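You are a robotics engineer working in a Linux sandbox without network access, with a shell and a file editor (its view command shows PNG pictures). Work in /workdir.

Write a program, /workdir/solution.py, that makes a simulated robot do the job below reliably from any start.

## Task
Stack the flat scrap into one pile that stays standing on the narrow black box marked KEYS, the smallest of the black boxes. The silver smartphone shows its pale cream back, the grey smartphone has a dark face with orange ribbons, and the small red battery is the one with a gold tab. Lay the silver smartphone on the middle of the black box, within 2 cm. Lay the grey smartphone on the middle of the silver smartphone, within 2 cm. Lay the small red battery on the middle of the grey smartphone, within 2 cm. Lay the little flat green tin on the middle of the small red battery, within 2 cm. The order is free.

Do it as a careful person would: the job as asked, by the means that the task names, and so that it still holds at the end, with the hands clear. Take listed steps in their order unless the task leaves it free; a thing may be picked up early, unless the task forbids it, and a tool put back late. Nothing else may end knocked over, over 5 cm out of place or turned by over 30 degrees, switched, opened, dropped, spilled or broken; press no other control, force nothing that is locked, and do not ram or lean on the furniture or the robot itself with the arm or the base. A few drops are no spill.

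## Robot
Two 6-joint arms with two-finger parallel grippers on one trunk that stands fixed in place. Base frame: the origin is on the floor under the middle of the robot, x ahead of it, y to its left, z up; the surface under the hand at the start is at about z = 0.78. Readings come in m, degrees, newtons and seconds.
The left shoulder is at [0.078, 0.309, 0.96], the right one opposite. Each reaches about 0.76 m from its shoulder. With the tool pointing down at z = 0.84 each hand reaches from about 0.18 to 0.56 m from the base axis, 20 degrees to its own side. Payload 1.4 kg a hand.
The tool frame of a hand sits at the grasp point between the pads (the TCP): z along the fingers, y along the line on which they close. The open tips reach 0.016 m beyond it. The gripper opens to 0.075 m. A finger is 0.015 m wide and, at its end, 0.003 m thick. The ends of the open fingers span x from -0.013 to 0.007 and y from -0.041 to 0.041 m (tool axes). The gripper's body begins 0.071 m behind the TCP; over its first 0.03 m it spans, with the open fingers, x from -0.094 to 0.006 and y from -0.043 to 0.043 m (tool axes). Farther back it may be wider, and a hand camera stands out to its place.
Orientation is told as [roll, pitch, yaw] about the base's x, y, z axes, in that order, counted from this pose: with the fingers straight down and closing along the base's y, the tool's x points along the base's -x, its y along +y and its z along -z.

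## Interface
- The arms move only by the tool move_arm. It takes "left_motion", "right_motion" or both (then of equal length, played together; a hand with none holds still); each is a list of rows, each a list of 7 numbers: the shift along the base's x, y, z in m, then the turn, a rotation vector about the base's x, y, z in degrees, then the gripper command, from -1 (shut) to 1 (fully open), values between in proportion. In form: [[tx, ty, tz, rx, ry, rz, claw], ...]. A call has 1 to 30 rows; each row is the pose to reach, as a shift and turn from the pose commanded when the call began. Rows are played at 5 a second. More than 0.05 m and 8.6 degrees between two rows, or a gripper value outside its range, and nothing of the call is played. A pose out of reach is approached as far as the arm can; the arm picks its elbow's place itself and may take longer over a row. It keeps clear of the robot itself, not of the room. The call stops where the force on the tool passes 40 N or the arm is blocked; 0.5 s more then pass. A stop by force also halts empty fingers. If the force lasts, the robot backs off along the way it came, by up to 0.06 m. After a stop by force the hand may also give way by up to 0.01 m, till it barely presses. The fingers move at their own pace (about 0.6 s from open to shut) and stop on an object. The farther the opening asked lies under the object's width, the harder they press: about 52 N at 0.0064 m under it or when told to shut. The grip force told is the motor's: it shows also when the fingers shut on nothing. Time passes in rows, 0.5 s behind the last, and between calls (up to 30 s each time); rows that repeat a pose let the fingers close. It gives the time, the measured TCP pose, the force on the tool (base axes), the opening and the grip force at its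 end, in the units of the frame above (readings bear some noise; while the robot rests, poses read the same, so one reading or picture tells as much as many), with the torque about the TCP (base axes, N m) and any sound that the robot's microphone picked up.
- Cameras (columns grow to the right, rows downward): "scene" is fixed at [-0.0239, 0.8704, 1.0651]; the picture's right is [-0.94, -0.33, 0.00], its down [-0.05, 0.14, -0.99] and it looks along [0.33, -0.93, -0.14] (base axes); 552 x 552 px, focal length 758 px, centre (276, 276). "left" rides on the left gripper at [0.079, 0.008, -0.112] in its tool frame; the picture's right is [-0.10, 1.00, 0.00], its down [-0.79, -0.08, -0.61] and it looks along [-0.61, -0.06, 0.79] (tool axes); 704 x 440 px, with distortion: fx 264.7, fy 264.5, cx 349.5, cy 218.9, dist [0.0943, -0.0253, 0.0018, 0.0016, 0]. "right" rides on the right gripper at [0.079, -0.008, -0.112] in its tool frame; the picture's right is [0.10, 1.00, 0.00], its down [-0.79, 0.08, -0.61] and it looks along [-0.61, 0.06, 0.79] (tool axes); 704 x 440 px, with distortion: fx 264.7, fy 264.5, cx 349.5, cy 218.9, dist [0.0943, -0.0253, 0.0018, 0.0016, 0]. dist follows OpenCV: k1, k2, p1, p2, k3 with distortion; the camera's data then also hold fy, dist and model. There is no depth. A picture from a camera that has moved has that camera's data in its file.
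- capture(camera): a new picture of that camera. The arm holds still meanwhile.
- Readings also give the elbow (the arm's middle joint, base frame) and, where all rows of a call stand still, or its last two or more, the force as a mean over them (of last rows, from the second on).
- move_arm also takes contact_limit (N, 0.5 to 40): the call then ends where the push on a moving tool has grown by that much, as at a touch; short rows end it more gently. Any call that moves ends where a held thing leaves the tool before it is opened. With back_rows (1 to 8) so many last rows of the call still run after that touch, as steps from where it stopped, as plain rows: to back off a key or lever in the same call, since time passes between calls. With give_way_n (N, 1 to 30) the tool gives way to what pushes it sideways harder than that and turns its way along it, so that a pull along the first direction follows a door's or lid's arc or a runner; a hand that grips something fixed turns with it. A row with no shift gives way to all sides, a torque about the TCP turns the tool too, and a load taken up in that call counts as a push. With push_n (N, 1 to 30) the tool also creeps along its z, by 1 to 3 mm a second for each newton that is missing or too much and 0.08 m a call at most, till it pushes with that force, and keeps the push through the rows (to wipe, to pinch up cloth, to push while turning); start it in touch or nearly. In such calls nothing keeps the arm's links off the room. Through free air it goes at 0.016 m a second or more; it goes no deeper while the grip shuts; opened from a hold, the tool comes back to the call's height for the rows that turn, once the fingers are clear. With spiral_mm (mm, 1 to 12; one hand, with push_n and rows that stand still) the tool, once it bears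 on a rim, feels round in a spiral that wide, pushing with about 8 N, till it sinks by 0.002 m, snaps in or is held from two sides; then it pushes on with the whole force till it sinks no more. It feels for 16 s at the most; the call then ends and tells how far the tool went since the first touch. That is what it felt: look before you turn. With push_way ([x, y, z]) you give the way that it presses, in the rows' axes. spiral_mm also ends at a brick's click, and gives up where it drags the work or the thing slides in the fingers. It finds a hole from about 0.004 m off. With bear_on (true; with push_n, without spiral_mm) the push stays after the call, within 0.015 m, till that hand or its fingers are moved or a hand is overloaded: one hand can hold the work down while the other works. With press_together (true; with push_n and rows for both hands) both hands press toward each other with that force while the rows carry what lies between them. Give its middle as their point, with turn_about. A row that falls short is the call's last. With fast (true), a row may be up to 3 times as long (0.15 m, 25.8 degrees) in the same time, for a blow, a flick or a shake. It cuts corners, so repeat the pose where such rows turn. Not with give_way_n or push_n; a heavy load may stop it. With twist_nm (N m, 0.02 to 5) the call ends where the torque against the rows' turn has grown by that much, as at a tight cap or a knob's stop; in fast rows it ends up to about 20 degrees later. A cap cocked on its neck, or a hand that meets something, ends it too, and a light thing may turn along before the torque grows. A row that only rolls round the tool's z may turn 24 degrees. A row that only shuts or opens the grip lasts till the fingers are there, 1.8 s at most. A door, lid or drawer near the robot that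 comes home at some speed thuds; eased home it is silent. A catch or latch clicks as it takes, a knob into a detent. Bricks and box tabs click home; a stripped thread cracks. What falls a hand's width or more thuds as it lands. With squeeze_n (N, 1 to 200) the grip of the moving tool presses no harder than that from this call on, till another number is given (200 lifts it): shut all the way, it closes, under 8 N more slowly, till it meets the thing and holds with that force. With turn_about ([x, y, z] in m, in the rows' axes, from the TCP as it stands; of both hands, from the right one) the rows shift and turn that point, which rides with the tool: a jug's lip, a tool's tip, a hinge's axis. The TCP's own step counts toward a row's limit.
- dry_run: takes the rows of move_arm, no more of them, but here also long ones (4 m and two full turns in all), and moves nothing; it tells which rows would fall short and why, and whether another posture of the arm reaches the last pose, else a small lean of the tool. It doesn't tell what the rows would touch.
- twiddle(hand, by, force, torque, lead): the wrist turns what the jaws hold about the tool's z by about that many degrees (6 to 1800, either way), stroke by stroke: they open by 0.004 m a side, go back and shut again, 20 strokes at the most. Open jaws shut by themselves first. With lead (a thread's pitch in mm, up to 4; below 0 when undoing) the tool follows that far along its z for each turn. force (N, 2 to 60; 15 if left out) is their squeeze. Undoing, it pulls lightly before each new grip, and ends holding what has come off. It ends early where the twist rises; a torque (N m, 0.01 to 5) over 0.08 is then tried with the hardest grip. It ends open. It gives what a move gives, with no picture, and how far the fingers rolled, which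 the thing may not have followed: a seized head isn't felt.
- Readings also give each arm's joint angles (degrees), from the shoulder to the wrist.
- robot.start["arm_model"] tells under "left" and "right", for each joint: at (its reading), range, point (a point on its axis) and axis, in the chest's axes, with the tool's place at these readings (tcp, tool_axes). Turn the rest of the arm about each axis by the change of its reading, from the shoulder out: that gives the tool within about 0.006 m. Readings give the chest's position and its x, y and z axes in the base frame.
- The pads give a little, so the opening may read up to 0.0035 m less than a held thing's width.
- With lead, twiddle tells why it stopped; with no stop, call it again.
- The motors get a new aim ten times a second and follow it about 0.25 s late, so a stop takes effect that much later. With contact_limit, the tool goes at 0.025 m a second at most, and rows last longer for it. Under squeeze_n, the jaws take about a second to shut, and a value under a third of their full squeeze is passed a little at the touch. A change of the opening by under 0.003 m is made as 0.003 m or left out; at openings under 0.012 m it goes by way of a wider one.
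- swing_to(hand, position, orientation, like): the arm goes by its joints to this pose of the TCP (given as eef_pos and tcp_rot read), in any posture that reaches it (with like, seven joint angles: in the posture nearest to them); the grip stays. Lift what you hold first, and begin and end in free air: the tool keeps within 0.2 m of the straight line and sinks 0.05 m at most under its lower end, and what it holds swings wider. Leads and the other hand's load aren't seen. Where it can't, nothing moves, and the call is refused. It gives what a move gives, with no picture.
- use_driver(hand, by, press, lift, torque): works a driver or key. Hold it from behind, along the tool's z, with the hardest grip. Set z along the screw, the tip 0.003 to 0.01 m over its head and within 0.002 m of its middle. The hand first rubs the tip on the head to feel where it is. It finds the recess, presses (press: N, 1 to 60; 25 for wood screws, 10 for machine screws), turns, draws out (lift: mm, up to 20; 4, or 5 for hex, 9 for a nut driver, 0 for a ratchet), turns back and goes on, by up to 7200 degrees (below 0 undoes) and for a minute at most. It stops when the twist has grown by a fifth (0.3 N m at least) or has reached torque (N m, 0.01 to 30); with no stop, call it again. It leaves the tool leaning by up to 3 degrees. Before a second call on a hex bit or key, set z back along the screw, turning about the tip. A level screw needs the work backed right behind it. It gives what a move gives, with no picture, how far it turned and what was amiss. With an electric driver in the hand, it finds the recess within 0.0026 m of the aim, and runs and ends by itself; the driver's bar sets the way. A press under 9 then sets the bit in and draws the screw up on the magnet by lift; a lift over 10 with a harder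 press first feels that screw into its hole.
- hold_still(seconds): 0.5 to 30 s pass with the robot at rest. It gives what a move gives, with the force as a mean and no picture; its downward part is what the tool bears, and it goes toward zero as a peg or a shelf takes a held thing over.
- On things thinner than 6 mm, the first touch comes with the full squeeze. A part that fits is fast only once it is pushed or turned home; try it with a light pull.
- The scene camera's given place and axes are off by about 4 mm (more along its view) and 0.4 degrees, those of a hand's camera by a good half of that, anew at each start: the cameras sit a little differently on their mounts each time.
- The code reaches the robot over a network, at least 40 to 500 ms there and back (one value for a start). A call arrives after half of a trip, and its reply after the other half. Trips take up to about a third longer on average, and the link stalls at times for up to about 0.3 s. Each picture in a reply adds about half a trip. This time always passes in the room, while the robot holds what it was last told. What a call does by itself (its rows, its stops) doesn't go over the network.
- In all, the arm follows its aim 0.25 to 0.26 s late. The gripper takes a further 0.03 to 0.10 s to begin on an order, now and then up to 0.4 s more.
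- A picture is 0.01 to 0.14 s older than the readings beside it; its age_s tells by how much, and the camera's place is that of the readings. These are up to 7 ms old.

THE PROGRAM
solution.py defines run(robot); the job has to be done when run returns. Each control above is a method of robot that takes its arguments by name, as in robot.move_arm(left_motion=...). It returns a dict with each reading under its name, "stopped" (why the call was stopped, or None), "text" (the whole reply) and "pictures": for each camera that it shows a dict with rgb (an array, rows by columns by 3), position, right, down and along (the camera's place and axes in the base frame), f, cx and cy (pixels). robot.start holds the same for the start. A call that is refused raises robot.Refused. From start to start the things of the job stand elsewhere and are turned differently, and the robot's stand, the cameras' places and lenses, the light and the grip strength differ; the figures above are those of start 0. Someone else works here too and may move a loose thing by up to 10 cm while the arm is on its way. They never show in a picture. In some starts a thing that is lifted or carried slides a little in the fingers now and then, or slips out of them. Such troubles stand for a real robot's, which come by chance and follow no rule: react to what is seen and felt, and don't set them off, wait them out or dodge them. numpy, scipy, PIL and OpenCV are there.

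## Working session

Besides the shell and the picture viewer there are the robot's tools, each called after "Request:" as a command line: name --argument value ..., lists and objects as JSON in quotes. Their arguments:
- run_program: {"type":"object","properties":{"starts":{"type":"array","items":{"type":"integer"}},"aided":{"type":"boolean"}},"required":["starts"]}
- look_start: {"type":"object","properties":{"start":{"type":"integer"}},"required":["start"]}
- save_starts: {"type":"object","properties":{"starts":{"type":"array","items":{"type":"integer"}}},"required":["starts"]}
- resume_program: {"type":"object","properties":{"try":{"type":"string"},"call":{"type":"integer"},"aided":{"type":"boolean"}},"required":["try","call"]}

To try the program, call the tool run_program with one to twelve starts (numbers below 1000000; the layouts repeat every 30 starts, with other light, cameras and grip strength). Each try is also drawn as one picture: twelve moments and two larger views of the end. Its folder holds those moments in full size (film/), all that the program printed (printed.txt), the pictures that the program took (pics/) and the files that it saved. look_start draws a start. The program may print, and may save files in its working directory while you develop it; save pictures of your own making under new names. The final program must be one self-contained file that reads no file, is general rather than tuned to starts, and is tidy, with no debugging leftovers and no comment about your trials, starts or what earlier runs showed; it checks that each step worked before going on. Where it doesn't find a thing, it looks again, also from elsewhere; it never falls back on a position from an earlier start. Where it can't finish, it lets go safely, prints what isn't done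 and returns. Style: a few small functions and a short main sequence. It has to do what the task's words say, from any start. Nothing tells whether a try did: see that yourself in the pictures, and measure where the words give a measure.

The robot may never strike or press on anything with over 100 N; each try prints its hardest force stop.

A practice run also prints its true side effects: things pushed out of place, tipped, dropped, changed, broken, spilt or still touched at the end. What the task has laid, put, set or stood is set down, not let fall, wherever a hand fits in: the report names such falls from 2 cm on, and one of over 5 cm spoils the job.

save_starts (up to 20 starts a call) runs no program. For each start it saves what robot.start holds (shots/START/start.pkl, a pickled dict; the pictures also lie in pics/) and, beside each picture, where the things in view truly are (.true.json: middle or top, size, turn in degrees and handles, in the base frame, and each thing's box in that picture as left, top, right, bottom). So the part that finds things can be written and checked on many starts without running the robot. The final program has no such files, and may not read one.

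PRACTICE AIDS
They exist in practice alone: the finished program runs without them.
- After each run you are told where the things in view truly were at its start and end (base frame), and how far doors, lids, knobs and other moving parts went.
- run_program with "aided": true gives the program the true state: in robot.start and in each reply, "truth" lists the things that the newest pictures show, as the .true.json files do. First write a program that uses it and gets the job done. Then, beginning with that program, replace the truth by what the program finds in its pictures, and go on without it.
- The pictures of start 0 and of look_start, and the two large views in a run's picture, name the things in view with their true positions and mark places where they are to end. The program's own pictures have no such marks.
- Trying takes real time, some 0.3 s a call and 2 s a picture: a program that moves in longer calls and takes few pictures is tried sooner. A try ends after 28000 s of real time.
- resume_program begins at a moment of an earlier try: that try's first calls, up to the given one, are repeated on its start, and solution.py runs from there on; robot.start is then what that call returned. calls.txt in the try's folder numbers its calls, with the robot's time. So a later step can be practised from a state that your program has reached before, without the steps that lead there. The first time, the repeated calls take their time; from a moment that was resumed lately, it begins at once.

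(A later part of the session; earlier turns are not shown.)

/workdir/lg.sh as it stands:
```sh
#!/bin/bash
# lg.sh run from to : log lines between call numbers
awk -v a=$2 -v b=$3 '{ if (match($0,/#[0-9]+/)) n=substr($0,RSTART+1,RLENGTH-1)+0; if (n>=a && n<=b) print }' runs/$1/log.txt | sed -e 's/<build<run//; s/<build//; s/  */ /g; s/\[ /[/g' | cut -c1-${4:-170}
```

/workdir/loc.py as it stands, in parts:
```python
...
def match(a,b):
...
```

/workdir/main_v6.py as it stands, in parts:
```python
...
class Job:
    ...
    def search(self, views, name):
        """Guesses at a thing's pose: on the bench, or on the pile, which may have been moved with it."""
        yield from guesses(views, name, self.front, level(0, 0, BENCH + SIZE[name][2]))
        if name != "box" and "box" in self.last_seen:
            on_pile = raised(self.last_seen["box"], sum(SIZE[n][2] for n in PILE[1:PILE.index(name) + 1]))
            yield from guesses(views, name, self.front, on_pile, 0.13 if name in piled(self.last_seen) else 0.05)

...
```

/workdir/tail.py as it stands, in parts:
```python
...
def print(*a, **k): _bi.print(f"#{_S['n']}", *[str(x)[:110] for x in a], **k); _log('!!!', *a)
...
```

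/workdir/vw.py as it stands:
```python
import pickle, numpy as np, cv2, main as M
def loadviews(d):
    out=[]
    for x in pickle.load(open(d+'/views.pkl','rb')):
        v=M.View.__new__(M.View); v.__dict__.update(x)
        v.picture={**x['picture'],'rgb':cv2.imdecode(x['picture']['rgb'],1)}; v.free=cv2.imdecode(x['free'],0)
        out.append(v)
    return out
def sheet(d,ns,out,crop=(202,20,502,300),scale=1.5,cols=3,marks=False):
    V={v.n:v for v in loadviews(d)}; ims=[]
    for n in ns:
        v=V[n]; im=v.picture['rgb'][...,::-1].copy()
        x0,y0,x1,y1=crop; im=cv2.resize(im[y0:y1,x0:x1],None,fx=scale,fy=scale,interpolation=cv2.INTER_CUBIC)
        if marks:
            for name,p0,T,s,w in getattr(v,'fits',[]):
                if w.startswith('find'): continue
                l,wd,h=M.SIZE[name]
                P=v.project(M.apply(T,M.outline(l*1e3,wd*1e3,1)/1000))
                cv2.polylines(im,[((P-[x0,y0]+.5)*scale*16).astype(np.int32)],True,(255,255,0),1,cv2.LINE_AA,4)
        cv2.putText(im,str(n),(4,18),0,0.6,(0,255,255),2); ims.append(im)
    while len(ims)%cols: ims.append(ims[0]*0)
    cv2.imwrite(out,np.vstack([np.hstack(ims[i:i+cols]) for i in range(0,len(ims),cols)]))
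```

Request:
run_program --starts '[83,116,67,103,89,70]'

```text
start 83: the program ran to its end; ended at 430 s after 320 calls; force stops 0; side effects: none; picture: runs/020_start83/film.png
truly, at the start (base frame, m): old smartphone middle [0.431, 0.231, 0.784], turned -90.0 degrees; spares box middle [0.323, -0.029, 0.79], turned 58.0 degrees; old smartphone middle [0.37, -0.12, 0.783], turned -90.0 degrees; small scrap battery middle [0.498, 0.106, 0.782], turned -90.0 degrees; solder wick tin middle [0.392, -0.005, 0.783], turned 120.0 degrees; phone display middle [0.37, -0.118, 0.795], turned -93.0 degrees; iron cord middle [0.602, -0.252, 0.786]; SIM adapter middle [0.682, -0.227, 0.781], turned 4.0 degrees; masking tape roll middle [0.668, 0.399, 0.928], turned 0.0 degrees; station heat knob middle [0.699, -0.236, 0.807], turned to -120.0 degrees (shut -120.0, open 120.0)
truly, at the end (base frame, m): old smartphone middle [0.326, -0.029, 0.804], turned -136.0 degrees; spares box middle [0.324, -0.029, 0.79], turned 58.0 degrees; old smartphone middle [0.325, -0.029, 0.811], turned -123.0 degrees; small scrap battery middle [0.32, -0.039, 0.82], turned -60.0 degrees; solder wick tin middle [0.32, -0.039, 0.826], turned -60.0 degrees; soldering iron middle [0.615, -0.524, 0.811], turned 0.0 degrees; iron rest middle [0.615, -0.515, 0.8], turned -90.0 degrees; masking tape roll middle [0.668, 0.399, 0.928], turned 0.0 degrees; iron cord middle [0.602, -0.252, 0.786]; phone display middle [0.326, -0.027, 0.823], turned -124.0 degrees
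truly, parts that move: station heat knob turns from -120 (shut) to 120 (open) degrees: -120 at the start, -120 to -120 on the way, -120 at the end; station power switch turns from -10 (shut) to 10 (open) degrees: -10 at the start, -10 to -10 on the way, -10 at the end
#320 The pile stands.

start 116: the program ran to its end; ended at 515 s after 316 calls; force stops 0; side effects: none; picture: runs/020_start116/film.png
truly, at the start (base frame, m): old smartphone middle [0.407, 0.117, 0.784], turned -90.0 degrees; spares box middle [0.313, -0.062, 0.79], turned -86.0 degrees; old smartphone middle [0.37, -0.12, 0.783], turned -90.0 degrees; small scrap battery middle [0.482, 0.169, 0.782], turned -90.0 degrees; solder wick tin middle [0.503, -0.148, 0.783], turned -131.0 degrees; phone display middle [0.37, -0.118, 0.795], turned -93.0 degrees; earphone bud middle [0.646, 0.272, 1.078], turned -91.0 degrees; iron cord middle [0.602, -0.252, 0.786]; USB cable plug middle [0.668, 0.278, 0.898], turned -92.0 degrees; USB cable plug middle [0.689, 0.28, 0.863], turned -100.0 degrees; USB cable middle [0.67, 0.282, 1.118]; earphone end middle [0.657, 0.276, 1.161], turned 74.0 degrees; flux syringe middle [0.678, 0.292, 0.789], turned -155.0 degrees; USB cable plug middle [0.71, 0.268, 0.859], turned -90.0 degrees; USB cable middle [0.689, 0.288, 1.101]; earphone middle [0.65, 0.275, 1.192]
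truly, at the end (base frame, m): old smartphone middle [0.315, -0.062, 0.804], turned -117.0 degrees; spares box middle [0.313, -0.062, 0.79], turned -86.0 degrees; old smartphone middle [0.315, -0.063, 0.811], turned -90.0 degrees; small scrap battery middle [0.314, -0.074, 0.82], turned 153.0 degrees; solder wick tin middle [0.314, -0.073, 0.826], turned -28.0 degrees; soldering iron middle [0.615, -0.524, 0.811], turned 0.0 degrees; phone display middle [0.315, -0.059, 0.823], turned -90.0 degrees; iron rest middle [0.615, -0.515, 0.8], turned -90.0 degrees; earphone bud middle [0.646, 0.272, 1.078], turned -91.0 degrees; iron cord middle [0.602, -0.252, 0.786]; card reader middle [0.651, 0.368, 0.784], turned -178.0 degrees; speaker board middle [0.575, -0.65, 0.781], turned -90.0 degrees; USB cable middle [0.67, 0.282, 1.118]
truly, parts that move: station power switch turns from -10 (shut) to 10 (open) degrees: -10 at the start, -10 to -10 on the way, -10 at the end; station heat knob turns from -120 (shut) to 120 (open) degrees: -120 at the start, -120 to -120 on the way, -120 at the end
#316 The pile stands.

start 67: the program ran to its end; ended at 2019 s after 831 calls; force stops 0; side effects: stack display was pushed out of place; picture: runs/020_start67/film.png
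truly, at the start (base frame, m): old smartphone middle [0.439, 0.188, 0.784], turned -90.0 degrees; spares box middle [0.409, -0.063, 0.79], turned 76.0 degrees; old smartphone middle [0.42, -0.17, 0.783], turned -90.0 degrees; small scrap battery middle [0.448, 0.052, 0.782], turned -90.0 degrees; solder wick tin middle [0.56, -0.053, 0.783], turned -11.0 degrees; phone display middle [0.42, -0.168, 0.795], turned -93.0 degrees; iron cord middle [0.652, -0.302, 0.786]; USB cable plug middle [0.718, 0.228, 0.898], turned -92.0 degrees; USB cable middle [0.72, 0.232, 1.118]
truly, at the end (base frame, m): old smartphone middle [0.41, -0.06, 0.804], turned -102.0 degrees; spares box middle [0.409, -0.064, 0.79], turned 76.0 degrees; old smartphone middle [0.42, -0.168, 0.783], turned -91.0 degrees; small scrap battery middle [0.448, 0.052, 0.782], turned -90.0 degrees; solder wick tin middle [0.56, -0.053, 0.783], turned -11.0 degrees; phone display middle [0.434, -0.179, 0.795], turned 129.0 degrees; masking tape roll middle [0.718, 0.349, 0.928], turned 0.0 degrees; iron cord middle [0.652, -0.302, 0.786]
truly, parts that move: station heat knob turns from -120 (shut) to 120 (open) degrees: -120 at the start, -120 to -120 on the way, -120 at the end; station power switch turns from -10 (shut) to 10 (open) degrees: -10 at the start, -10 to -10 on the way, -10 at the end
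#54 Setback: the left hand has lost its hold.
#87 Setback: the silver phone has moved.
#242 Setback: the grey phone doesn't come to rest at the right height.
#305 midway
#308 midway
#313 midway
#322 Setback: something is in the fingers' way.
#365 Setback: something is in the fingers' way.
#392 midway
#395 midway
#397 midway
#404 Setback: something is in the fingers' way.
#432 midway
#437 midway
#442 midway
#452 Setback: something is in the fingers' way.
#494 Setback: something is in the fingers' way.
#522 midway
#527 midway
#530 midway
#539 Setback: something is in the fingers' way.
#566 midway
#571 midway
#576 midway
#584 Setback: something is in the fingers' way.
#624 Setback: something is in the fingers' way.
#665 Setback: something is in the fingers' way.
#697 midway
#704 Setback: something is in the fingers' way.
#731 midway
#734 midway
#736 midway
#745 Setback: something is in the fingers' way.
#772 midway
#775 midway
#777 midway
#784 Setback: something is in the fingers' way.
#813 midway
#816 midway
#819 midway
#827 Setback: something is in the fingers' way.
#831
  Not done: the pile is unchecked or lacks these things:
  grey phone
  battery
  tin

start 103: the program ran to its end; ended at 492 s after 353 calls; force stops 0; side effects: none; picture: runs/020_start103/film.png
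truly, at the start (base frame, m): old smartphone middle [0.572, 0.171, 0.784], turned -90.0 degrees; spares box middle [0.398, 0.012, 0.79], turned 170.0 degrees; old smartphone middle [0.42, -0.12, 0.783], turned -90.0 degrees; small scrap battery middle [0.433, 0.078, 0.782], turned -90.0 degrees; solder wick tin middle [0.552, 0.034, 0.783], turned -70.0 degrees; phone display middle [0.42, -0.118, 0.795], turned -93.0 degrees; charging socket middle [0.655, 0.095, 0.781], turned -80.0 degrees; USB cable plug middle [0.718, 0.278, 0.898], turned -92.0 degrees; iron cord middle [0.652, -0.252, 0.786]; USB cable plug middle [0.739, 0.281, 0.863], turned -100.0 degrees; USB cable middle [0.72, 0.282, 1.118]; masking tape roll middle [0.718, 0.399, 0.928], turned 0.0 degrees; USB cable middle [0.739, 0.288, 1.101]; card reader middle [0.701, 0.368, 0.784], turned -178.0 degrees; USB cable plug middle [0.76, 0.268, 0.859], turned -90.0 degrees
truly, at the end (base frame, m): old smartphone middle [0.399, 0.011, 0.804], turned 170.0 degrees; spares box middle [0.398, 0.012, 0.79], turned 170.0 degrees; old smartphone middle [0.397, 0.01, 0.811], turned 167.0 degrees; small scrap battery middle [0.388, 0.014, 0.82], turned -131.0 degrees; solder wick tin middle [0.389, 0.015, 0.826], turned -132.0 degrees; soldering iron middle [0.665, -0.524, 0.811], turned 0.0 degrees; phone display middle [0.4, 0.009, 0.823], turned 166.0 degrees; iron rest middle [0.665, -0.515, 0.8], turned -90.0 degrees
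truly, parts that move: station heat knob turns from -120 (shut) to 120 (open) degrees: -120 at the start, -120 to -120 on the way, -120 at the end; station power switch turns from -10 (shut) to 10 (open) degrees: -10 at the start, -10 to -10 on the way, -10 at the end
#242 Setback: the tin has moved.
#353 The pile stands.

start 89: the program ran to its end; ended at 442 s after 321 calls; force stops 0; side effects: none; picture: runs/020_start89/film.png
truly, at the start (base frame, m): old smartphone middle [0.388, 0.182, 0.784], turned -90.0 degrees; spares box middle [0.369, -0.049, 0.79], turned 161.0 degrees; old smartphone middle [0.37, -0.17, 0.783], turned -90.0 degrees; small scrap battery middle [0.399, 0.049, 0.782], turned -90.0 degrees; solder wick tin middle [0.485, -0.146, 0.783], turned 67.0 degrees; phone display middle [0.37, -0.168, 0.795], turned -93.0 degrees; iron cord middle [0.602, -0.302, 0.786]; charging socket middle [0.595, 0.226, 0.781], turned -40.0 degrees; SIM adapter middle [0.682, -0.277, 0.781], turned 4.0 degrees; USB cable plug middle [0.668, 0.228, 0.898], turned -92.0 degrees; USB cable middle [0.67, 0.232, 1.118]; plastic card middle [0.715, -0.244, 0.78], turned -178.0 degrees; USB cable middle [0.689, 0.238, 1.101]; sticker film middle [0.728, -0.197, 0.781], turned -166.0 degrees; USB cable plug middle [0.689, 0.23, 0.863], turned -100.0 degrees; masking tape roll middle [0.668, 0.349, 0.928], turned 0.0 degrees
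truly, at the end (base frame, m): old smartphone middle [0.369, -0.047, 0.804], turned -153.0 degrees; spares box middle [0.37, -0.05, 0.79], turned 161.0 degrees; old smartphone middle [0.368, -0.046, 0.811], turned 159.0 degrees; small scrap battery middle [0.362, -0.038, 0.82], turned -138.0 degrees; solder wick tin middle [0.36, -0.041, 0.826], turned 40.0 degrees; iron cord middle [0.602, -0.302, 0.786]; phone display middle [0.371, -0.046, 0.823], turned 158.0 degrees; soldering iron middle [0.615, -0.574, 0.811], turned 0.0 degrees; iron rest middle [0.615, -0.565, 0.8], turned -90.0 degrees; card reader middle [0.651, 0.318, 0.784], turned -178.0 degrees
truly, parts that move: station heat knob turns from -120 (shut) to 120 (open) degrees: -120 at the start, -120 to -120 on the way, -120 at the end
#321 The pile stands.

start 70: the program ran to its end; ended at 449 s after 319 calls; force stops 0; side effects: none; picture: runs/020_start70/film.png
truly, at the start (base frame, m): old smartphone middle [0.413, 0.103, 0.784], turned -90.0 degrees; spares box middle [0.341, -0.065, 0.79], turned 83.0 degrees; old smartphone middle [0.37, -0.17, 0.783], turned -90.0 degrees; small scrap battery middle [0.362, 0.068, 0.782], turned -90.0 degrees; solder wick tin middle [0.495, -0.129, 0.783], turned -170.0 degrees; phone display middle [0.37, -0.168, 0.795], turned -93.0 degrees; iron cord middle [0.602, -0.302, 0.786]; charging socket middle [0.605, 0.045, 0.781], turned -80.0 degrees; USB cable plug middle [0.668, 0.228, 0.898], turned -92.0 degrees; SIM adapter middle [0.682, -0.277, 0.781], turned 4.0 degrees; USB cable plug middle [0.689, 0.23, 0.863], turned -100.0 degrees; station heat knob middle [0.699, -0.286, 0.807], turned to -120.0 degrees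 (shut -120.0, open 120.0); USB cable middle [0.67, 0.232, 1.118]; flux syringe middle [0.678, 0.242, 0.789], turned -155.0 degrees; USB cable middle [0.689, 0.238, 1.101]; USB cable plug middle [0.71, 0.218, 0.859], turned -90.0 degrees
truly, at the end (base frame, m): old smartphone middle [0.343, -0.066, 0.804], turned -98.0 degrees; spares box middle [0.341, -0.065, 0.79], turned 83.0 degrees; old smartphone middle [0.342, -0.068, 0.811], turned -100.0 degrees; small scrap battery middle [0.339, -0.08, 0.82], turned 142.0 degrees; solder wick tin middle [0.34, -0.08, 0.826], turned -39.0 degrees; iron cord middle [0.602, -0.302, 0.786]; soldering iron middle [0.615, -0.574, 0.811], turned 0.0 degrees; phone display middle [0.342, -0.066, 0.823], turned -101.0 degrees; iron rest middle [0.615, -0.565, 0.8], turned -90.0 degrees; card reader middle [0.651, 0.318, 0.784], turned -178.0 degrees
truly, parts that move: station heat knob turns from -120 (shut) to 120 (open) degrees: -120 at the start, -120 to -120 on the way, -120 at the end; station power switch turns from -10 (shut) to 10 (open) degrees: -10 at the start, -10 to -10 on the way, -10 at the end
#319 The pile stands.
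```

```bash
cd /workdir && export OMP_NUM_THREADS=1 OPENBLAS_NUM_THREADS=1 && ./lg.sh 020_start67 186 325 165 | grep -v "settle<pick"; python - <<'E'
import vw
V=vw.loadviews('runs/020_start67'); ns=[v.n for v in V if 186<=v.n<=320]; print(ns)
E
```

```text
 #186 t360.0 l move<travel<park n5 ask[0. 0. 37.9] got[1.8 -0.3 42.8] rot[-0.4 -0.4 -0. ] z104.9 F[-0.3, -0.4, -1.2] o0.065 g0.1
 #187 t363.9 l move<travel<park n15 ask[-70. 240.6 38.8] got[-69.3 237.9 43. ] rot[2.5 -1.1 -0.9] z148.5 F[3.1, -1.7, 1.3] o0.065 g0.0
 #188 t367.8 l move<travel<park n15 ask[-70.8 243.4 34.6] got[-71.3 241.9 35.2] rot[2.9 -1.2 0.2] z184.4 F[-2.3, -1.1, -1.7] o0.065 g0.0
 #190 t374.5 r move<travel<pick n22 ask[152.5 247.1 -109.7] got[151.4 243. -107.3] rot[-1.2 -5. -1. ] z77.6 F[-2.8, -2.6, 0.4] o0.072 g0.1
LOOK #192 specks 603 change[3.8 -7.3 1.6 -0.1 -0. -0. ] err[4.1 -6.1 2.9 1.7 -3.1 -2.6] tipz 79.3
 guess grey phone s=0.81 at[430.5 -174.5 789.5 -88.7 0. 0. ]
LOOK #194 specks 378 change[0.2 -0.4 -0.9 -0.4 -0. -0.1] err[4.3 -6.5 2. 1.4 -3.1 -2.7] tipz 34.9
 guess grey phone s=0.78 at[430.5 -174.5 789.5 -88.5 0. 0. ]
LOOK #199 specks 267 change[-0.4 1.6 -0.3 -0. 0. 0.3] err[3.9 -4.9 1.7 1.4 -3.1 -2.4] tipz 13.6
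 guess grey phone s=0.77 at[430.5 -174.5 789.5 -88.3 0. 0. ]
 #200 t394.5 r lower<straddle<pick n2 ask[1.4 -1.4 -5.4] got[3.6 0.5 -0.8] rot[0.3 -0.5 -0.1] z12.7 F[-2.6, 0.3, 1.0] o0.072 g0.3
 #201 t395.8 r lower<straddle<pick n2 ask[0. 0. -5.1] got[0.9 0.2 -5.5] rot[0. 0. 0.] z7.2 F[-0.1, 0.0, 1.4] o0.072 g0.0
 #202 t397.1 r lower<straddle<pick n2 ask[-3.1 -2.1 -2.9] got[-2.3 -2.5 -3. ] rot[-0.3 -0.2 -0.1] z4.3 F[-0.8, 0.0, 0.9] o0.072 g0.0
 #203 t398.4 r lower<straddle<pick n2 ask[-0.8 0.4 -2. ] got[-0.4 -0.1 -0.8] rot[-0.3 -0.2 -0.1] z3.5 F[0.0, 0.2, 2.4] o0.072 g0.0
 #204 t399.7 r lower<straddle<pick n2 ask[0. 0. -2.] got[-0.7 -0.1 -2.4] rot[-0.1 0.2 0.1] z1.1 F[0.1, 0.8, 2.6] o0.072 g0.1
 #205 t401.0 r lower<straddle<pick n2 ask[0. 0. -2.] got[0. -0.1 0. ] rot[0. 0. 0.] z1.1 F[1.2, 1.3, 3.5] o0.072 g0.1
 #206 t402.3 r lower<straddle<pick n2 ask[0. 0. -2.] got[0.1 0. -0.1] rot[0. 0. 0.] z1.0 F[0.1, 0.2, 3.9] o0.072 g0.0
 #207 t403.6 r lower<straddle<pick n2 ask[0. 0. -2.] got[0. 0. 0.] rot[0. 0. 0.] z1.0 F[0.9, 0.7, 5.1] o0.072 g0.0
 #208 t404.9 r lower<straddle<pick n2 ask[0. 0. 6.] got[0. 0. 0.1] rot[0. 0. 0.] z1.1 F[1.2, 0.8, 3.5] o0.072 g0.1
CORRECT right [0. 0. -1.1] -> [0.7 -6.3 137.9]
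 #209 t407.2 r set_opening<pick n6 ask[0. 0. 0.] got[-0.2 -0.2 0. ] rot[-0. -0. 0.1] z0.0 F[1.3, 0.9, 2.1] o0.0491 g56.8
LOOK #210 specks 290 change[-0. -0.1 0.3 0. 0. -0. ] err[3.9 -5. 0.9 1.4 -3. -2.5] tipz 0.3
 FIT pick grey phone s=0.76 own[0.9 0.4 0. 0. 0. 2.4] at[430.9 -175.4 789.5 -85.9 0. 0. ]
CORRECT right [0.9 0. -0. ] -> [-0.2 -6.3 137.9]
 #211 t409.6 r lift<pick n2 ask[0. 0. 4.] got[-0.2 0. 0.1] rot[-0.1 -0. -0. ] z0.4 F[-0.3, -1.1, 0.9] o0.0491 g56.7
 #212 t410.9 r lift<pick n2 ask[0.2 0. 4. ] got[0. -0.1 0.2] rot[0. 0. 0.] z0.6 F[4.6, 3.4, -1.4] o0.0491 g56.2
 #213 t412.1 r lift<pick n2 ask[0.2 0.1 4. ] got[-0.9 -0.3 0.2] rot[-0.1 0.3 -0. ] z0.8 F[1.6, 1.1, -1.8] o0.0491 g56.8
 #214 t413.4 r lift<pick n2 ask[1.1 0.4 4. ] got[-3. -1.7 1.5] rot[-0.5 1.2 -0. ] z2.4 F[-1.8, 0.4, -3.3] o0.0491 g56.8
 #215 t414.7 r lift<pick n2 ask[4.1 2.1 4. ] got[2.9 1.6 2.9] rot[-0. 0.4 -0. ] z5.2 F[-1.1, 0.0, -3.5] o0.0491 g56.7
 #216 t416.0 r lift<pick n2 ask[1.2 0.5 4. ] got[0.9 0.5 3. ] rot[0.1 0. -0.1] z8.2 F[-0.1, 0.6, -2.8] o0.0501 g0.0
 #217 t417.3 r lift<pick n2 ask[0.3 0. 4. ] got[2.5 1.8 7.9] rot[0.2 -0.5 0. ] z16.1 F[7.5, 2.5, -2.9] o0.0477 g56.2
LOOK #218 specks 334 change[0.8 -0.5 -0. 0.1 -0.2 -0. ] err[5.6 -5.5 0.8 1.5 -3.2 -2.5] tipz 16.0
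 guess grey phone s=0.58 at[434.8 -181.1 805.2 -86.9 0.3 0.7]
 FIT locate<watch_hold<aim grey phone s=0.77 own[-6.3 -0.3 -6.8 0.6 -0.8 1.4] at[434.2 -174.8 798.4 -85.5 -0.5 1.3]
 #219 t421.6 r move<travel<carry n6 ask[0. 0. 43.1] got[0.1 -0.9 41.9] rot[-0. 0. -0.] z57.9 F[0.1, 0.8, -2.1] o0.0477 g56.5
 #220 t425.0 r move<travel<carry n12 ask[-61. 172.1 1.2] got[-55.9 170.4 12. ] rot[2.2 -1.3 0.5] z69.6 F[-3.4, -4.0, -1.1] o0.0477 g57.2
LOOK #222 specks 510 change[-9.2 5.4 -2.2 0.4 0.8 -0.2] err[-3.6 -0.1 -1.4 1.9 -2.4 -2.7] tipz 67.4
 guess grey phone s=0.77 at[367.3 1.6 850. -129.1 2.4 -1.2]
 guess silver phone s=0.92 at[416.5 -63.8 808. -100.4 0. 0. ]
 #223 t430.3 r move<travel<carry n9 ask[48.3 -64.2 -7.4] got[44.3 -60.8 -15.7] rot[-1.3 -0.1 -0.6] z52.1 F[8.9, 7.5, -0.9] o0.0477 g56.8
 REST 2 [-0.5 -0.8 -0.6 -0.1 0.1 -0.1]
 #226 t434.4 r move<settle<place n2 ask[4.5 -2.6 3.7] got[4. -3.6 1.4] rot[-0.8 -0. 0. ] z52.9 F[1.4, 2.4, -1.6] o0.0477 g56.8
 #227 t435.6 r move<settle<place n2 ask[0.5 1. 2.3] got[0.2 1. 2.3] rot[-0.2 0.2 -0.1] z55.1 F[-0.9, 0.3, -2.0] o0.0477 g56.2
LOOK #228 specks 533 change[2.6 -1. -0.1 -0.2 -0.4 0.3] err[-1. -1.2 -1.5 1.7 -2.8 -2.4] tipz 55.0
 guess grey phone s=0.75 at[418.9 -65. 837.4 -100. -0.3 0.2]
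 #229 t438.1 r move<settle<place n2 ask[-2.3 1.1 -6.9] got[0.6 1.2 -5. ] rot[0.2 -0.7 0.4] z49.9 F[4.7, 4.5, -0.5] o0.0477 g56.3
 #230 t439.4 r move<settle<place n2 ask[-2.9 -0.1 -1.9] got[-2.9 -0.6 -1.8] rot[0.3 -0.1 0.2] z48.2 F[6.0, 4.2, -0.7] o0.0477 g56.9
LOOK #231 specks 509 change[0.2 -0.3 0.1 -0.1 0.2 0. ] err[-0.8 -1.5 -1.3 1.6 -2.7 -2.4] tipz 48.3
 guess grey phone s=0.74 at[416.8 -64.7 830.7 -100.3 0.2 -0.1]
 #232 t442.0 r lower<place n2 ask[-0.2 0.9 -5.3] got[-0.5 0.5 -0.9] rot[0.2 0.1 0.1] z47.4 F[1.5, 0.4, -0.1] o0.0477 g57.3
 #233 t443.3 r lower<place n2 ask[0. 0. -4.9] got[1.8 1. -2.2] rot[0.4 -0.5 -0.1] z45.2 F[1.4, 0.7, 0.3] o0.0477 g56.9
 #234 t444.6 r lower<place n2 ask[-1.5 -0.6 -4.1] got[-1.2 0.5 -1.5] rot[0.5 -0.4 -0.2] z43.7 F[0.2, 0.4, 0.9] o0.0477 g56.9
 #235 t445.9 r lower<place n2 ask[-0.3 -1.1 -3.5] got[-1.6 -0.9 -4.2] rot[-0.2 0.5 -0.2] z39.6 F[-3.4, -4.3, -0.1] o0.0477 g56.7
 #236 t447.2 r lower<place n2 ask[1.3 -0.2 -2. ] got[2. 0.5 -0.8] rot[0.2 -0. -0.2] z38.7 F[-0.2, -0.2, 1.1] o0.0477 g56.6
 #237 t448.5 r lower<place n2 ask[0. 0. -2.] got[0.4 0.3 -1.1] rot[0. 0. 0.] z37.6 F[0.3, -0.3, 1.4] o0.0477 g57.1
 #238 t449.8 r lower<place n2 ask[0. 0. -2.] got[0.1 0. -0.6] rot[0.1 -0.1 0. ] z37.0 F[-0.8, 0.6, 0.5] o0.0477 g56.6
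 #239 t451.1 r lower<place n2 ask[0. 0. -2.] got[-0.5 -0.3 -3.9] rot[-0. -0. 0.2] z33.1 F[5.3, 4.5, 0.7] o0.0477 g57.2
 #240 t452.4 r lower<place n2 ask[0. 0. -2.] got[-0.7 -0.6 -2.2] rot[-0.1 0.1 -0. ] z30.9 F[-0.6, 0.3, 1.8] o0.0477 g57.2
 #241 t453.7 r lower<place n2 ask[0. 0. -2.] got[0.7 1. -0.6] rot[0.1 -0.2 0. ] z30.3 F[1.2, 0.3, 0.5] o0.0477 g56.9
 #242 t455.0 r lower<place n2 ask[0. 0. -2.] got[0.5 0.1 -0.7] rot[0.1 -0.1 0. ] z29.6 F[0.8, -0.1, 2.5] o0.0477 g56.4
!!! Setback: the grey phone doesn't come to rest at the right height.
 #244 t458.3 r move<travel<carry n5 ask[0. 0. 29.1] got[-3.9 -3.7 13.3] rot[-1.2 1.6 -0.1] z43.0 F[-1.2, -0.5, -2.6] o0.0477 g56.7
 #245 t459.8 r move<travel<carry n3 ask[3.9 3.7 15.8] got[4.7 3.9 16.7] rot[-0. -0.1 -0. ] z59.5 F[1.4, 1.3, -1.0] o0.0477 g57.1
 #246 t463.9 r move<travel<carry n16 ask[14.7 -61. -0.5] got[14.7 -58.3 1.8] rot[2.1 -0.2 0.8] z61.2 F[1.5, 0.7, -1.8] o0.0477 g56.8
 #247 t468.0 r move<travel<carry n16 ask[14.6 -63.7 -2.8] got[15.8 -64.3 -1.7] rot[2.3 -0.5 0. ] z59.8 F[4.3, 1.4, -0.4] o0.0477 g56.8
LOOK #249 specks 946 change[11.1 3. 2.3 -1.3 -0.6 0.1] err[10.3 1.5 1. 0.4 -3.3 -2.3] tipz 62.0
 #250 t472.1 r lower<put_down<run n2 ask[-12.3 -2.3 -6. ] got[-13.1 -2.5 -5.8] rot[0.5 0.5 -0.1] z56.2 F[5.5, 0.8, -0.7] o0.0477 g56.7
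 #251 t473.4 r lower<put_down<run n2 ask[0.8 0.2 -6. ] got[2.3 -0.2 -3.4] rot[0.3 -0.3 -0.2] z52.8 F[3.1, 0.0, -0.2] o0.0477 g57.2
 #252 t474.7 r lower<put_down<run n2 ask[-1.5 0.4 -6. ] got[-0.7 -0.1 -2.2] rot[-0.2 -0.4 -0.1] z50.5 F[2.1, -0.5, 0.1] o0.0477 g57.3
 #253 t476.0 r lower<put_down<run n2 ask[-0.8 0.5 -6. ] got[0.1 0.4 -3.6] rot[-0.1 -0.6 -0.1] z46.9 F[-2.4, 0.0, 0.6] o0.0477 g56.9
 #254 t477.2 r lower<put_down<run n2 ask[-0.9 0.1 -6. ] got[-0.7 0.3 -5.8] rot[0. -0.1 -0.2] z41.2 F[-3.0, -0.4, 1.5] o0.0477 g56.3
 #255 t478.6 r lower<put_down<run n2 ask[-0.2 -0.2 -6. ] got[0.5 0.1 -5.4] rot[0. -0.1 -0.2] z35.8 F[0.2, -0.9, 1.4] o0.0477 g57.2
 #256 t479.9 r lower<put_down<run n2 ask[-0.7 -0.3 -6. ] got[-1. -0.4 -5.9] rot[0. -0. 0.] z29.9 F[0.1, 0.2, 2.5] o0.0477 g56.9
 #257 t481.2 r lower<put_down<run n2 ask[0.3 0.1 -6. ] got[0.5 0.6 -5.9] rot[-0. -0. 0.1] z24.0 F[-0.6, 0.2, 1.9] o0.0477 g56.6
 #258 t482.5 r lower<put_down<run n2 ask[-0.2 -0.5 -6. ] got[-0.5 -0.5 -7.2] rot[-0.1 0.2 0. ] z16.8 F[-5.6, -1.2, 1.4] o0.0477 g56.8
 #259 t483.8 r lower<put_down<run n2 ask[0.3 0. -3.9] got[0.7 -0.3 -3.6] rot[-0.1 0.2 0. ] z13.2 F[0.6, -0.1, 1.7] o0.0477 g56.1
 #260 t485.1 r lower<put_down<run n2 ask[-0.4 0.3 -2.4] got[-1.1 0.1 -4.5] rot[0.1 0.1 0. ] z8.7 F[1.9, 0.5, 1.2] o0.0477 g56.2
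 #261 t486.4 r lower<put_down<run n2 ask[0. 0. -2.] got[-0.1 0.3 -0.1] rot[0. 0. 0.] z8.6 F[2.5, -1.4, 2.4] o0.0477 g56.3
 #262 t487.7 r lower<put_down<run n2 ask[0. 0. -2.] got[0. 0. -0.1] rot[0. 0. 0.] z8.5 F[2.5, 0.2, 1.9] o0.0477 g56.8
 #263 t489.0 r lower<put_down<run n2 ask[0. 0. -2.] got[-0.1 0.3 0.2] rot[0.1 -0. 0. ] z8.7 F[2.9, 1.2, 4.0] o0.0477 g56.8
 #264 t490.3 r lower<put_down<run n2 ask[0. 0. -2.] got[-0.2 0.3 -0.1] rot[0. 0. 0.] z8.6 F[2.0, -0.3, 3.5] o0.0477 g56.4
 #265 t491.6 r lower<put_down<run n2 ask[0. 0. 8.] got[-0.2 0.1 0.2] rot[0.1 0.1 0. ] z8.8 F[1.8, 0.2, 1.5] o0.0477 g56.4
 #266 t492.9 r lift<let_go<put_down n2 ask[0. 0. 1.2] got[0.1 -0.1 0. ] rot[0. 0. 0.] z8.8 F[3.2, 0.4, 0.2] o0.0477 g57.2
 #267 t494.2 r lift<let_go<put_down n2 ask[-0.1 0.1 1.2] got[-0.2 0.2 0. ] rot[0. 0. 0.] z8.8 F[2.4, 0.2, -0.1] o0.0477 g56.8
 #268 t495.5 r lift<let_go<put_down n2 ask[0.1 -0.1 1.2] got[-0.3 -0.2 0. ] rot[0. 0.1 0. ] z8.8 F[0.7, -0.2, -1.2] o0.0477 g56.8
 #269 t496.8 r lift<let_go<put_down n2 ask[0.4 0.1 1.2] got[-0.4 0. 0.1] rot[-0.1 0.2 0. ] z8.9 F[-0.8, 0.3, -0.4] o0.0477 g56.8
 #270 t498.1 r lift<let_go<put_down n2 ask[0.8 0.1 1.2] got[-1.5 -0.4 0.4] rot[-0.1 0.6 0. ] z9.3 F[-2.8, -0.3, -0.8] o0.0477 g56.5
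 #271 t499.4 r lift<let_go<put_down n2 ask[2.3 0.5 1.2] got[2.6 0.5 0. ] rot[0. 0. 0.] z9.3 F[0.4, -0.7, -1.9] o0.0477 g56.9
 #272 t500.7 r lift<let_go<put_down n2 ask[-0.3 0. 1.2] got[-0.1 0.2 0.1] rot[0. 0. 0.] z9.4 F[4.1, 0.1, -1.3] o0.0477 g56.9
 #273 t502.0 r lift<let_go<put_down n2 ask[-0.2 -0.2 1.2] got[0.2 -0.1 0.9] rot[-0. -0.1 -0. ] z10.3 F[4.1, 0.3, -2.3] o0.0477 g56.7
 #274 t504.3 r set_opening<let_go<put_down n6 ask[0. 0. 0.] got[-1.7 -1. 0.5] rot[-0.1 0.4 0. ] z10.8 F[2.2, 0.7, -0.7] o0.0617 g0.0
 #275 t505.6 r lift<let_go<put_down n2 ask[0. 0. 4.] got[-0.3 0.1 2.2] rot[0. 0.1 0. ] z13.0 F[-0.8, -0.4, -2.1] o0.0617 g0.0
 #276 t506.9 r lift<let_go<put_down n2 ask[0.3 -0.1 4. ] got[-0.2 -0.2 3.9] rot[0. 0.1 0. ] z16.9 F[-0.6, 0.3, -2.1] o0.0617 g0.1
 #277 t508.1 r lift<let_go<put_down n2 ask[0.5 0.1 4. ] got[1.7 0.6 5.5] rot[-0. -0.3 -0. ] z22.4 F[0.6, -0.3, -2.0] o0.0617 g0.1
 #278 t510.1 r move<travel<let_go n5 ask[0. 0. 30.] got[0.7 0. 29.2] rot[0.1 -0.1 0. ] z51.6 F[-0.7, 0.1, -3.2] o0.0617 g0.0
 #280 t513.7 r move<travel<survey n7 ask[0. 0. 48.3] got[0.1 -0.5 47.5] rot[0. 0.1 0. ] z99.2 F[1.0, 0.3, -1.8] o0.0617 g0.0
 #281 t517.4 r move<travel<survey n14 ask[-147.9 172.1 74.8] got[-145.7 171.8 83.6] rot[-1.3 -2.1 -0.6] z182.6 F[-3.4, -4.3, -1.8] o0.0747 g0.1
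 #284 t522.7 r move<travel<survey n11 ask[160.7 -83.5 -18.8] got[158.4 -80.6 -16.9] rot[-0.5 0.3 0.3] z165.0 F[-5.5, -2.0, -2.3] o0.0747 g0.0
 #287 t528.0 r move<travel<survey n11 ask[-150.6 -109.2 18.1] got[-146.5 -110. 13. ] rot[-0.1 -0.3 0.4] z178.9 F[3.7, 2.2, 0.9] o0.0747 g0.0
 #290 t533.8 r move<travel<park n13 ask[-34.1 -219.2 5.1] got[-36.2 -218.4 6.1] rot[0.4 -0.3 -0.3] z185.0 F[-2.4, 1.5, -0.6] o0.0747 g0.1
 #292 t540.6 l move<travel<survey n23 ask[20.5 -408.6 -10.6] got[20.4 -403.6 -8.4] rot[-0.2 -0.2 0.4] z176.1 F[-3.0, 4.2, -2.3] o0.075 g0.0
 #295 t546.0 l move<travel<survey n11 ask[170. 75. -12.3] got[167.4 71.3 -11. ] rot[-0. 0. -0.2] z164.3 F[-6.0, 2.6, -2.3] o0.075 g0.0
 #298 t551.6 l move<travel<survey n12 ask[-157.5 113.7 18.7] got[-152.4 114.6 14.2] rot[0.5 0. 0.3] z179.5 F[3.1, -2.1, 1.1] o0.075 g0.0
 #301 t557.3 l move<travel<park n13 ask[-35.1 219.1 4.5] got[-39.3 219.3 5.3] rot[0.1 0.3 -0. ] z184.8 F[-3.3, -2.5, -1.8] o0.075 g0.1
SURVEY 23420 front 0.34
 guess tin s=0.80 at[568.7 -52.5 786. 171.6 0. 0. ]
 guess battery s=0.83 at[452.7 50.5 785. -88.8 0. 0. ]
 guess grey phone s=0.60 at[446.7 -181.7 789.5 134.4 0. 0. ]
 FIT locate<find_all<survey grey phone s=0.61 own[0.5 -0. 0.8 -0. 1. -0.1] at[446.3 -181.3 790.3 134.2 1. -0. ]
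 guess grey phone s=0.60 at[446.7 -181.7 789.5 134.3 0. 0. ]
 FIT locate<find_all<survey grey phone s=0.61 own[0.5 -0. 0.8 0. 1. -0.1] at[446.3 -181.3 790.3 134.2 1. -0. ]
 guess silver phone s=0.85 at[416.6 -63.4 808. -100.5 0. 0. ]
 FIT find_all<survey<run box s=0.01 own[2.4 1.6 0. 0. 0. -0.3] at[415.2 -63.8 800. 77.9 0. 0. ]
FOUND box [416.3 -66.5 800. 78.3 0. 0. ]
FOUND silver phone [416.6 -63.4 808. -100.5 0. 0. ]
FOUND grey phone [446.7 -181.7 789.5 134.4 0. 0. ]
FOUND battery [452.7 50.5 785. -88.8 0. 0. ]
FOUND tin [568.7 -52.5 786. 171.6 0. 0. ]
PLAN grey phone right [180. -10. 0.] open 0.072 strain [-0.9 -1. -4.9 -2.4] [-0.3 -0.6 -5.5 -3.1] to [416.6 -63.4 817.5 -100.5 0. 0. ] cpu 0.7
 #303 t593.0 r move<travel<pick n18 ask[181.4 236.2 -108.1] got[179.9 232.9 -105.1] rot[2.5 1.3 -0.2] z78.2 F[-3.7, -3.4, -0.4] o0.0718 g0.0
LOOK #305 specks 1297 change[13.8 -2.7 1.6 -1. -1.2 0. ] err[10.9 0.7 1.6 1.1 -3.9 -2.6] tipz 79.7
 guess grey phone s=0.71 at[446.6 -181.6 789.5 134.2 0. 0. ]
 MIDWAY [5. -1.5 0. 0. 0. -10.5]
!!! midway
LOOK #308 specks 814 change[0.7 -0.2 -0.4 0. -0.1 -0.1] err[11.6 0.6 1.2 1.1 -3.9 -2.6] tipz 33.9
 guess grey phone s=0.65 at[446.4 -181.6 789.5 134.8 0. 0. ]
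 FIT locate<confirm<sight grey phone s=0.67 own[-0.7 -0.1 -1.2 3.2 1.9 -0.4] at[447.1 -182. 788.3 134.4 1.9 3.2]
 guess grey phone s=0.65 at[446.4 -181.6 789.5 134.8 0. 0. ]
 guess grey phone s=0.49 at[499.7 -193.9 789.5 -45.5 0. 0. ]
 guess grey phone s=0.49 at[499.8 -194. 789.5 -45.6 0. 0. ]
 FIT locate<confirm<sight grey phone s=0.67 own[-0.6 -0.1 -1. 3.1 1.7 -0.4] at[447. -182. 788.5 134.4 1.7 3.1]
 MIDWAY [5. -1.5 0. 0. 0. -10.5]
!!! midway
LOOK #313 specks 598 change[-0.2 0.1 -0.3 -0.1 0. 0. ] err[11.4 0.7 1. 1. -3.9 -2.6] tipz 11.8
 guess grey phone s=0.63 at[446.6 -181.6 789.5 134.8 0. 0. ]
 FIT locate<confirm<sight grey phone s=0.65 own[-0.7 -0.1 -0.9 2.5 1.8 -0.4] at[447.2 -182. 788.6 134.4 1.8 2.5]
 guess grey phone s=0.53 at[500. -194.3 789.5 -45.8 0. 0. ]
 guess grey phone s=0.63 at[446.6 -181.6 789.5 134.8 0. 0. ]
 guess grey phone s=0.53 at[500. -194.3 789.5 -45.9 0. 0. ]
 FIT locate<confirm<sight grey phone s=0.66 own[-0.9 -0.1 -1.1 2.5 1.9 -0.4] at[447.2 -182.1 788.4 134.4 1.9 2.5]
 MIDWAY [5. -1.5 0. 0. 0. -10.5]
!!! midway
 #314 t618.9 r lower<straddle<pick n2 ask[1.4 0.2 -4.7] got[2.3 0.5 -0.5] rot[0. -0.4 0.5] z11.3 F[0.9, 0.3, 0.1] o0.0718 g0.0
 #315 t620.2 r lower<straddle<pick n2 ask[0. 0. -4.5] got[1.9 0.6 -1.2] rot[0.1 -0.4 0.1] z10.1 F[-1.1, -1.2, 1.3] o0.0718 g0.0
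 #316 t621.5 r lower<straddle<pick n2 ask[0. 0. -4.] got[-0.3 0.1 -3.3] rot[0.1 -0.1 0. ] z6.8 F[0.0, -0.1, 1.4] o0.0718 g0.0
 #317 t622.8 r lower<straddle<pick n2 ask[-2.5 -1. -2.7] got[-0.1 -0.4 -0.2] rot[0.1 -0.8 0.4] z6.6 F[0.8, 0.3, 2.8] o0.0718 g0.0
 #318 t624.0 r lower<straddle<pick n2 ask[0. 0. -2.6] got[0. -0.2 -0.3] rot[0. 0. 0.] z6.3 F[0.5, -0.2, 4.4] o0.0718 g0.1
 #319 t625.3 r lower<straddle<pick n2 ask[0. 0. -2.5] got[0. 0.3 0. ] rot[0. 0. 0.] z6.3 F[-0.1, 0.4, 5.4] o0.0718 g0.0
 #320 t626.6 r lower<straddle<pick n2 ask[0. 0. -2.5] got[0.1 -0.2 -0.1] rot[0. 0. 0.] z6.2 F[-1.2, -0.5, 5.7] o0.0718 g0.0
 #321 t627.9 r lower<straddle<pick n2 ask[0. 0. -2.5] got[0. 0. -0.1] rot[0.1 -0.1 0. ] z6.1 F[-0.4, -0.2, 8.0] o0.0718 g0.1
 #322 t629.2 r lower<straddle<pick n2 ask[0. 0. 12.8] got[-0.1 -0.1 0.4] rot[-0.1 0.1 -0. ] z6.5 F[0.4, 0.0, 2.5] o0.0718 g0.1
!!! Setback: something is in the fingers' way.
 #323 t632.3 r move<travel<survey n11 ask[0. 0. 93.5] got[-8.1 -2.2 80.7] rot[-0.6 2.4 0.1] z87.2 F[0.0, 0.8, -1.2] o0.0718 g0.0
 #324 t633.8 r move<travel<survey n3 ask[8.1 2.2 12.8] got[9.6 2.9 14.1] rot[0.1 -0.1 -0.2] z101.3 F[2.8, 0.8, -1.0] o0.0718 g0.1
 #325 t637.9 r move<travel<survey n16 ask[-167.5 125.2 71.7] got[-165. 124.4 77.7] rot[-1.7 -3. -0.3] z179.6 F[-2.7, -2.8, -2.1] o0.0747 g0.0
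[192, 194, 199, 210, 218, 222, 228, 231, 249, 283, 286, 289, 294, 297, 300, 305, 308, 313]
```

```bash
cd /workdir && python - <<'E'
import glob,re
for d in sorted(glob.glob('runs/*/log.txt')):
    if d<'runs/008': continue
    hold=None; name=None
    for l in open(d):
        m=re.match(r'PLAN (silver phone|grey phone|battery|tin)',l)
        if m: name=m.group(1)
        m=re.search(r'#(\d+) t([\d.]+) (\w) (\S+) .* z(-?[\d.]+) F.* o([\d.]+) g([\d.]+)',l)
        if not m: continue
        n,t,a,w,z,o,g=m.groups(); o=float(o)*1e3; g=float(g)
        if w.startswith('set_opening<pick'): hold=o; t0=float(t); continue
        if w.startswith('set_opening<let') or 'survey' in w: hold=None
        if hold and (abs(o-hold)>0.55 or g<40):
            print(d.split('/')[1],n,name,w,'dt %.0f'%(float(t)-t0),'z',z,'hold %.1f now %.1f'%(hold,o),'g',g)
            if g>30: hold=o if o>5 else None
E
```

```text
011_start31 56 silver phone move<travel<carry dt 14 z 60.0 hold 51.2 now 0.0 g 37.8
011_start55 59 silver phone move<travel<carry dt 9 z 55.1 hold 51.1 now 0.0 g 28.8
011_start55 61 silver phone move<travel<park dt 12 z 89.0 hold 51.1 now 3.8 g 0.0
011_start55 62 silver phone move<travel<park dt 14 z 101.4 hold 51.1 now 3.8 g 0.0
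011_start55 63 silver phone move<travel<park dt 19 z 192.3 hold 51.1 now 3.8 g 0.0
012_start32 56 silver phone move<travel<carry dt 10 z 47.9 hold 51.2 now 0.0 g 30.9
013_start32 118 battery move<travel<carry dt 14 z 76.4 hold 42.4 now 0.0 g 40.0
014_start38 53 silver phone move<travel<carry dt 13 z 46.5 hold 51.3 now 0.0 g 28.9
014_start38 55 silver phone move<travel<park dt 17 z 96.0 hold 51.3 now 4.1 g 0.2
014_start38 56 silver phone move<travel<park dt 23 z 186.6 hold 51.3 now 4.1 g 0.1
014_start38 173 grey phone move<travel<carry dt 12 z 50.0 hold 49.3 now 0.0 g 39.8
014_start45 117 grey phone move<travel<carry dt 7 z 49.5 hold 49.2 now 0.0 g 43.2
014_start45 167 grey phone move<travel<carry dt 7 z 48.1 hold 49.4 now 0.0 g 39.7
014_start53 55 silver phone move<travel<carry dt 22 z 46.9 hold 51.2 now 0.0 g 31.5
016_start0 62 silver phone set_opening<build<run dt 22 z 36.2 hold 51.3 now 75.0 g 0.1
016_start0 63 silver phone move<travel<build dt 24 z 66.9 hold 51.3 now 75.0 g 0.1
016_start0 64 silver phone move<travel<build dt 25 z 79.5 hold 51.3 now 75.0 g 0.1
016_start0 66 silver phone set_opening<build<run dt 28 z 79.9 hold 51.3 now 0.0 g 39.8
016_start10 53 silver phone move<travel<carry dt 14 z 59.1 hold 51.1 now 0.0 g 40.6
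016_start10 119 silver phone set_opening<build<run dt 30 z 26.1 hold 51.3 now 75.0 g 0.1
016_start10 120 silver phone move<travel<build dt 32 z 67.3 hold 51.3 now 75.0 g 0.1
016_start10 122 silver phone set_opening<build<run dt 35 z 71.3 hold 51.3 now 0.0 g 38.5
016_start10 177 silver phone move<travel<carry dt 12 z 44.8 hold 51.3 now 0.0 g 27.2
016_start10 297 grey phone lift<pick<build dt 7 z 12.3 hold 49.2 now 47.8 g 53.0
016_start10 1289 grey phone move<travel<carry dt 12 z 52.2 hold 47.8 now 0.0 g 40.6
016_start11 3984 tin move<travel<carry dt 8 z 43.5 hold 28.1 now 28.7 g 0.8
016_start4 59 silver phone set_opening<build<run dt 23 z 32.5 hold 51.2 now 75.0 g 0.1
016_start4 60 silver phone move<travel<build dt 25 z 64.0 hold 51.2 now 75.0 g 0.0
016_start4 61 silver phone move<travel<build dt 26 z 72.8 hold 51.2 now 75.0 g 0.1
016_start4 63 silver phone set_opening<build<run dt 30 z 73.0 hold 51.2 now 0.0 g 45.3
016_start8 54 silver phone move<travel<carry dt 14 z 51.8 hold 51.2 now 0.0 g 41.9
016_start8 191 grey phone set_opening<build<run dt 22 z 42.3 hold 49.1 now 75.0 g 0.0
016_start8 192 grey phone move<travel<build dt 24 z 82.6 hold 49.1 now 75.0 g 0.0
016_start8 194 grey phone set_opening<build<run dt 27 z 83.8 hold 49.1 now 0.0 g 42.8
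016_start9 202 battery set_opening<build<run dt 26 z 60.4 hold 42.6 now 75.0 g 0.0
016_start9 203 battery move<travel<build dt 28 z 96.4 hold 42.6 now 75.0 g 0.1
016_start9 205 battery set_opening<build<run dt 32 z 100.0 hold 42.6 now 0.0 g 34.9
018_start75 50 silver phone move<travel<carry dt 12 z 55.2 hold 51.2 now 0.0 g 31.1
018_start80 150 grey phone move<travel<carry dt 9 z 51.1 hold 49.3 now 0.0 g 37.8
018_start93 179 grey phone move<travel<carry dt 10 z 51.2 hold 49.4 now 0.0 g 35.9
020_start67 54 silver phone move<travel<carry dt 13 z 47.4 hold 51.2 now 0.0 g 30.1
020_start67 216 grey phone lift<pick<build dt 9 z 8.2 hold 49.1 now 50.1 g 0.0
020_start67 217 grey phone lift<pick<build dt 10 z 16.1 hold 49.1 now 47.7 g 56.2
```

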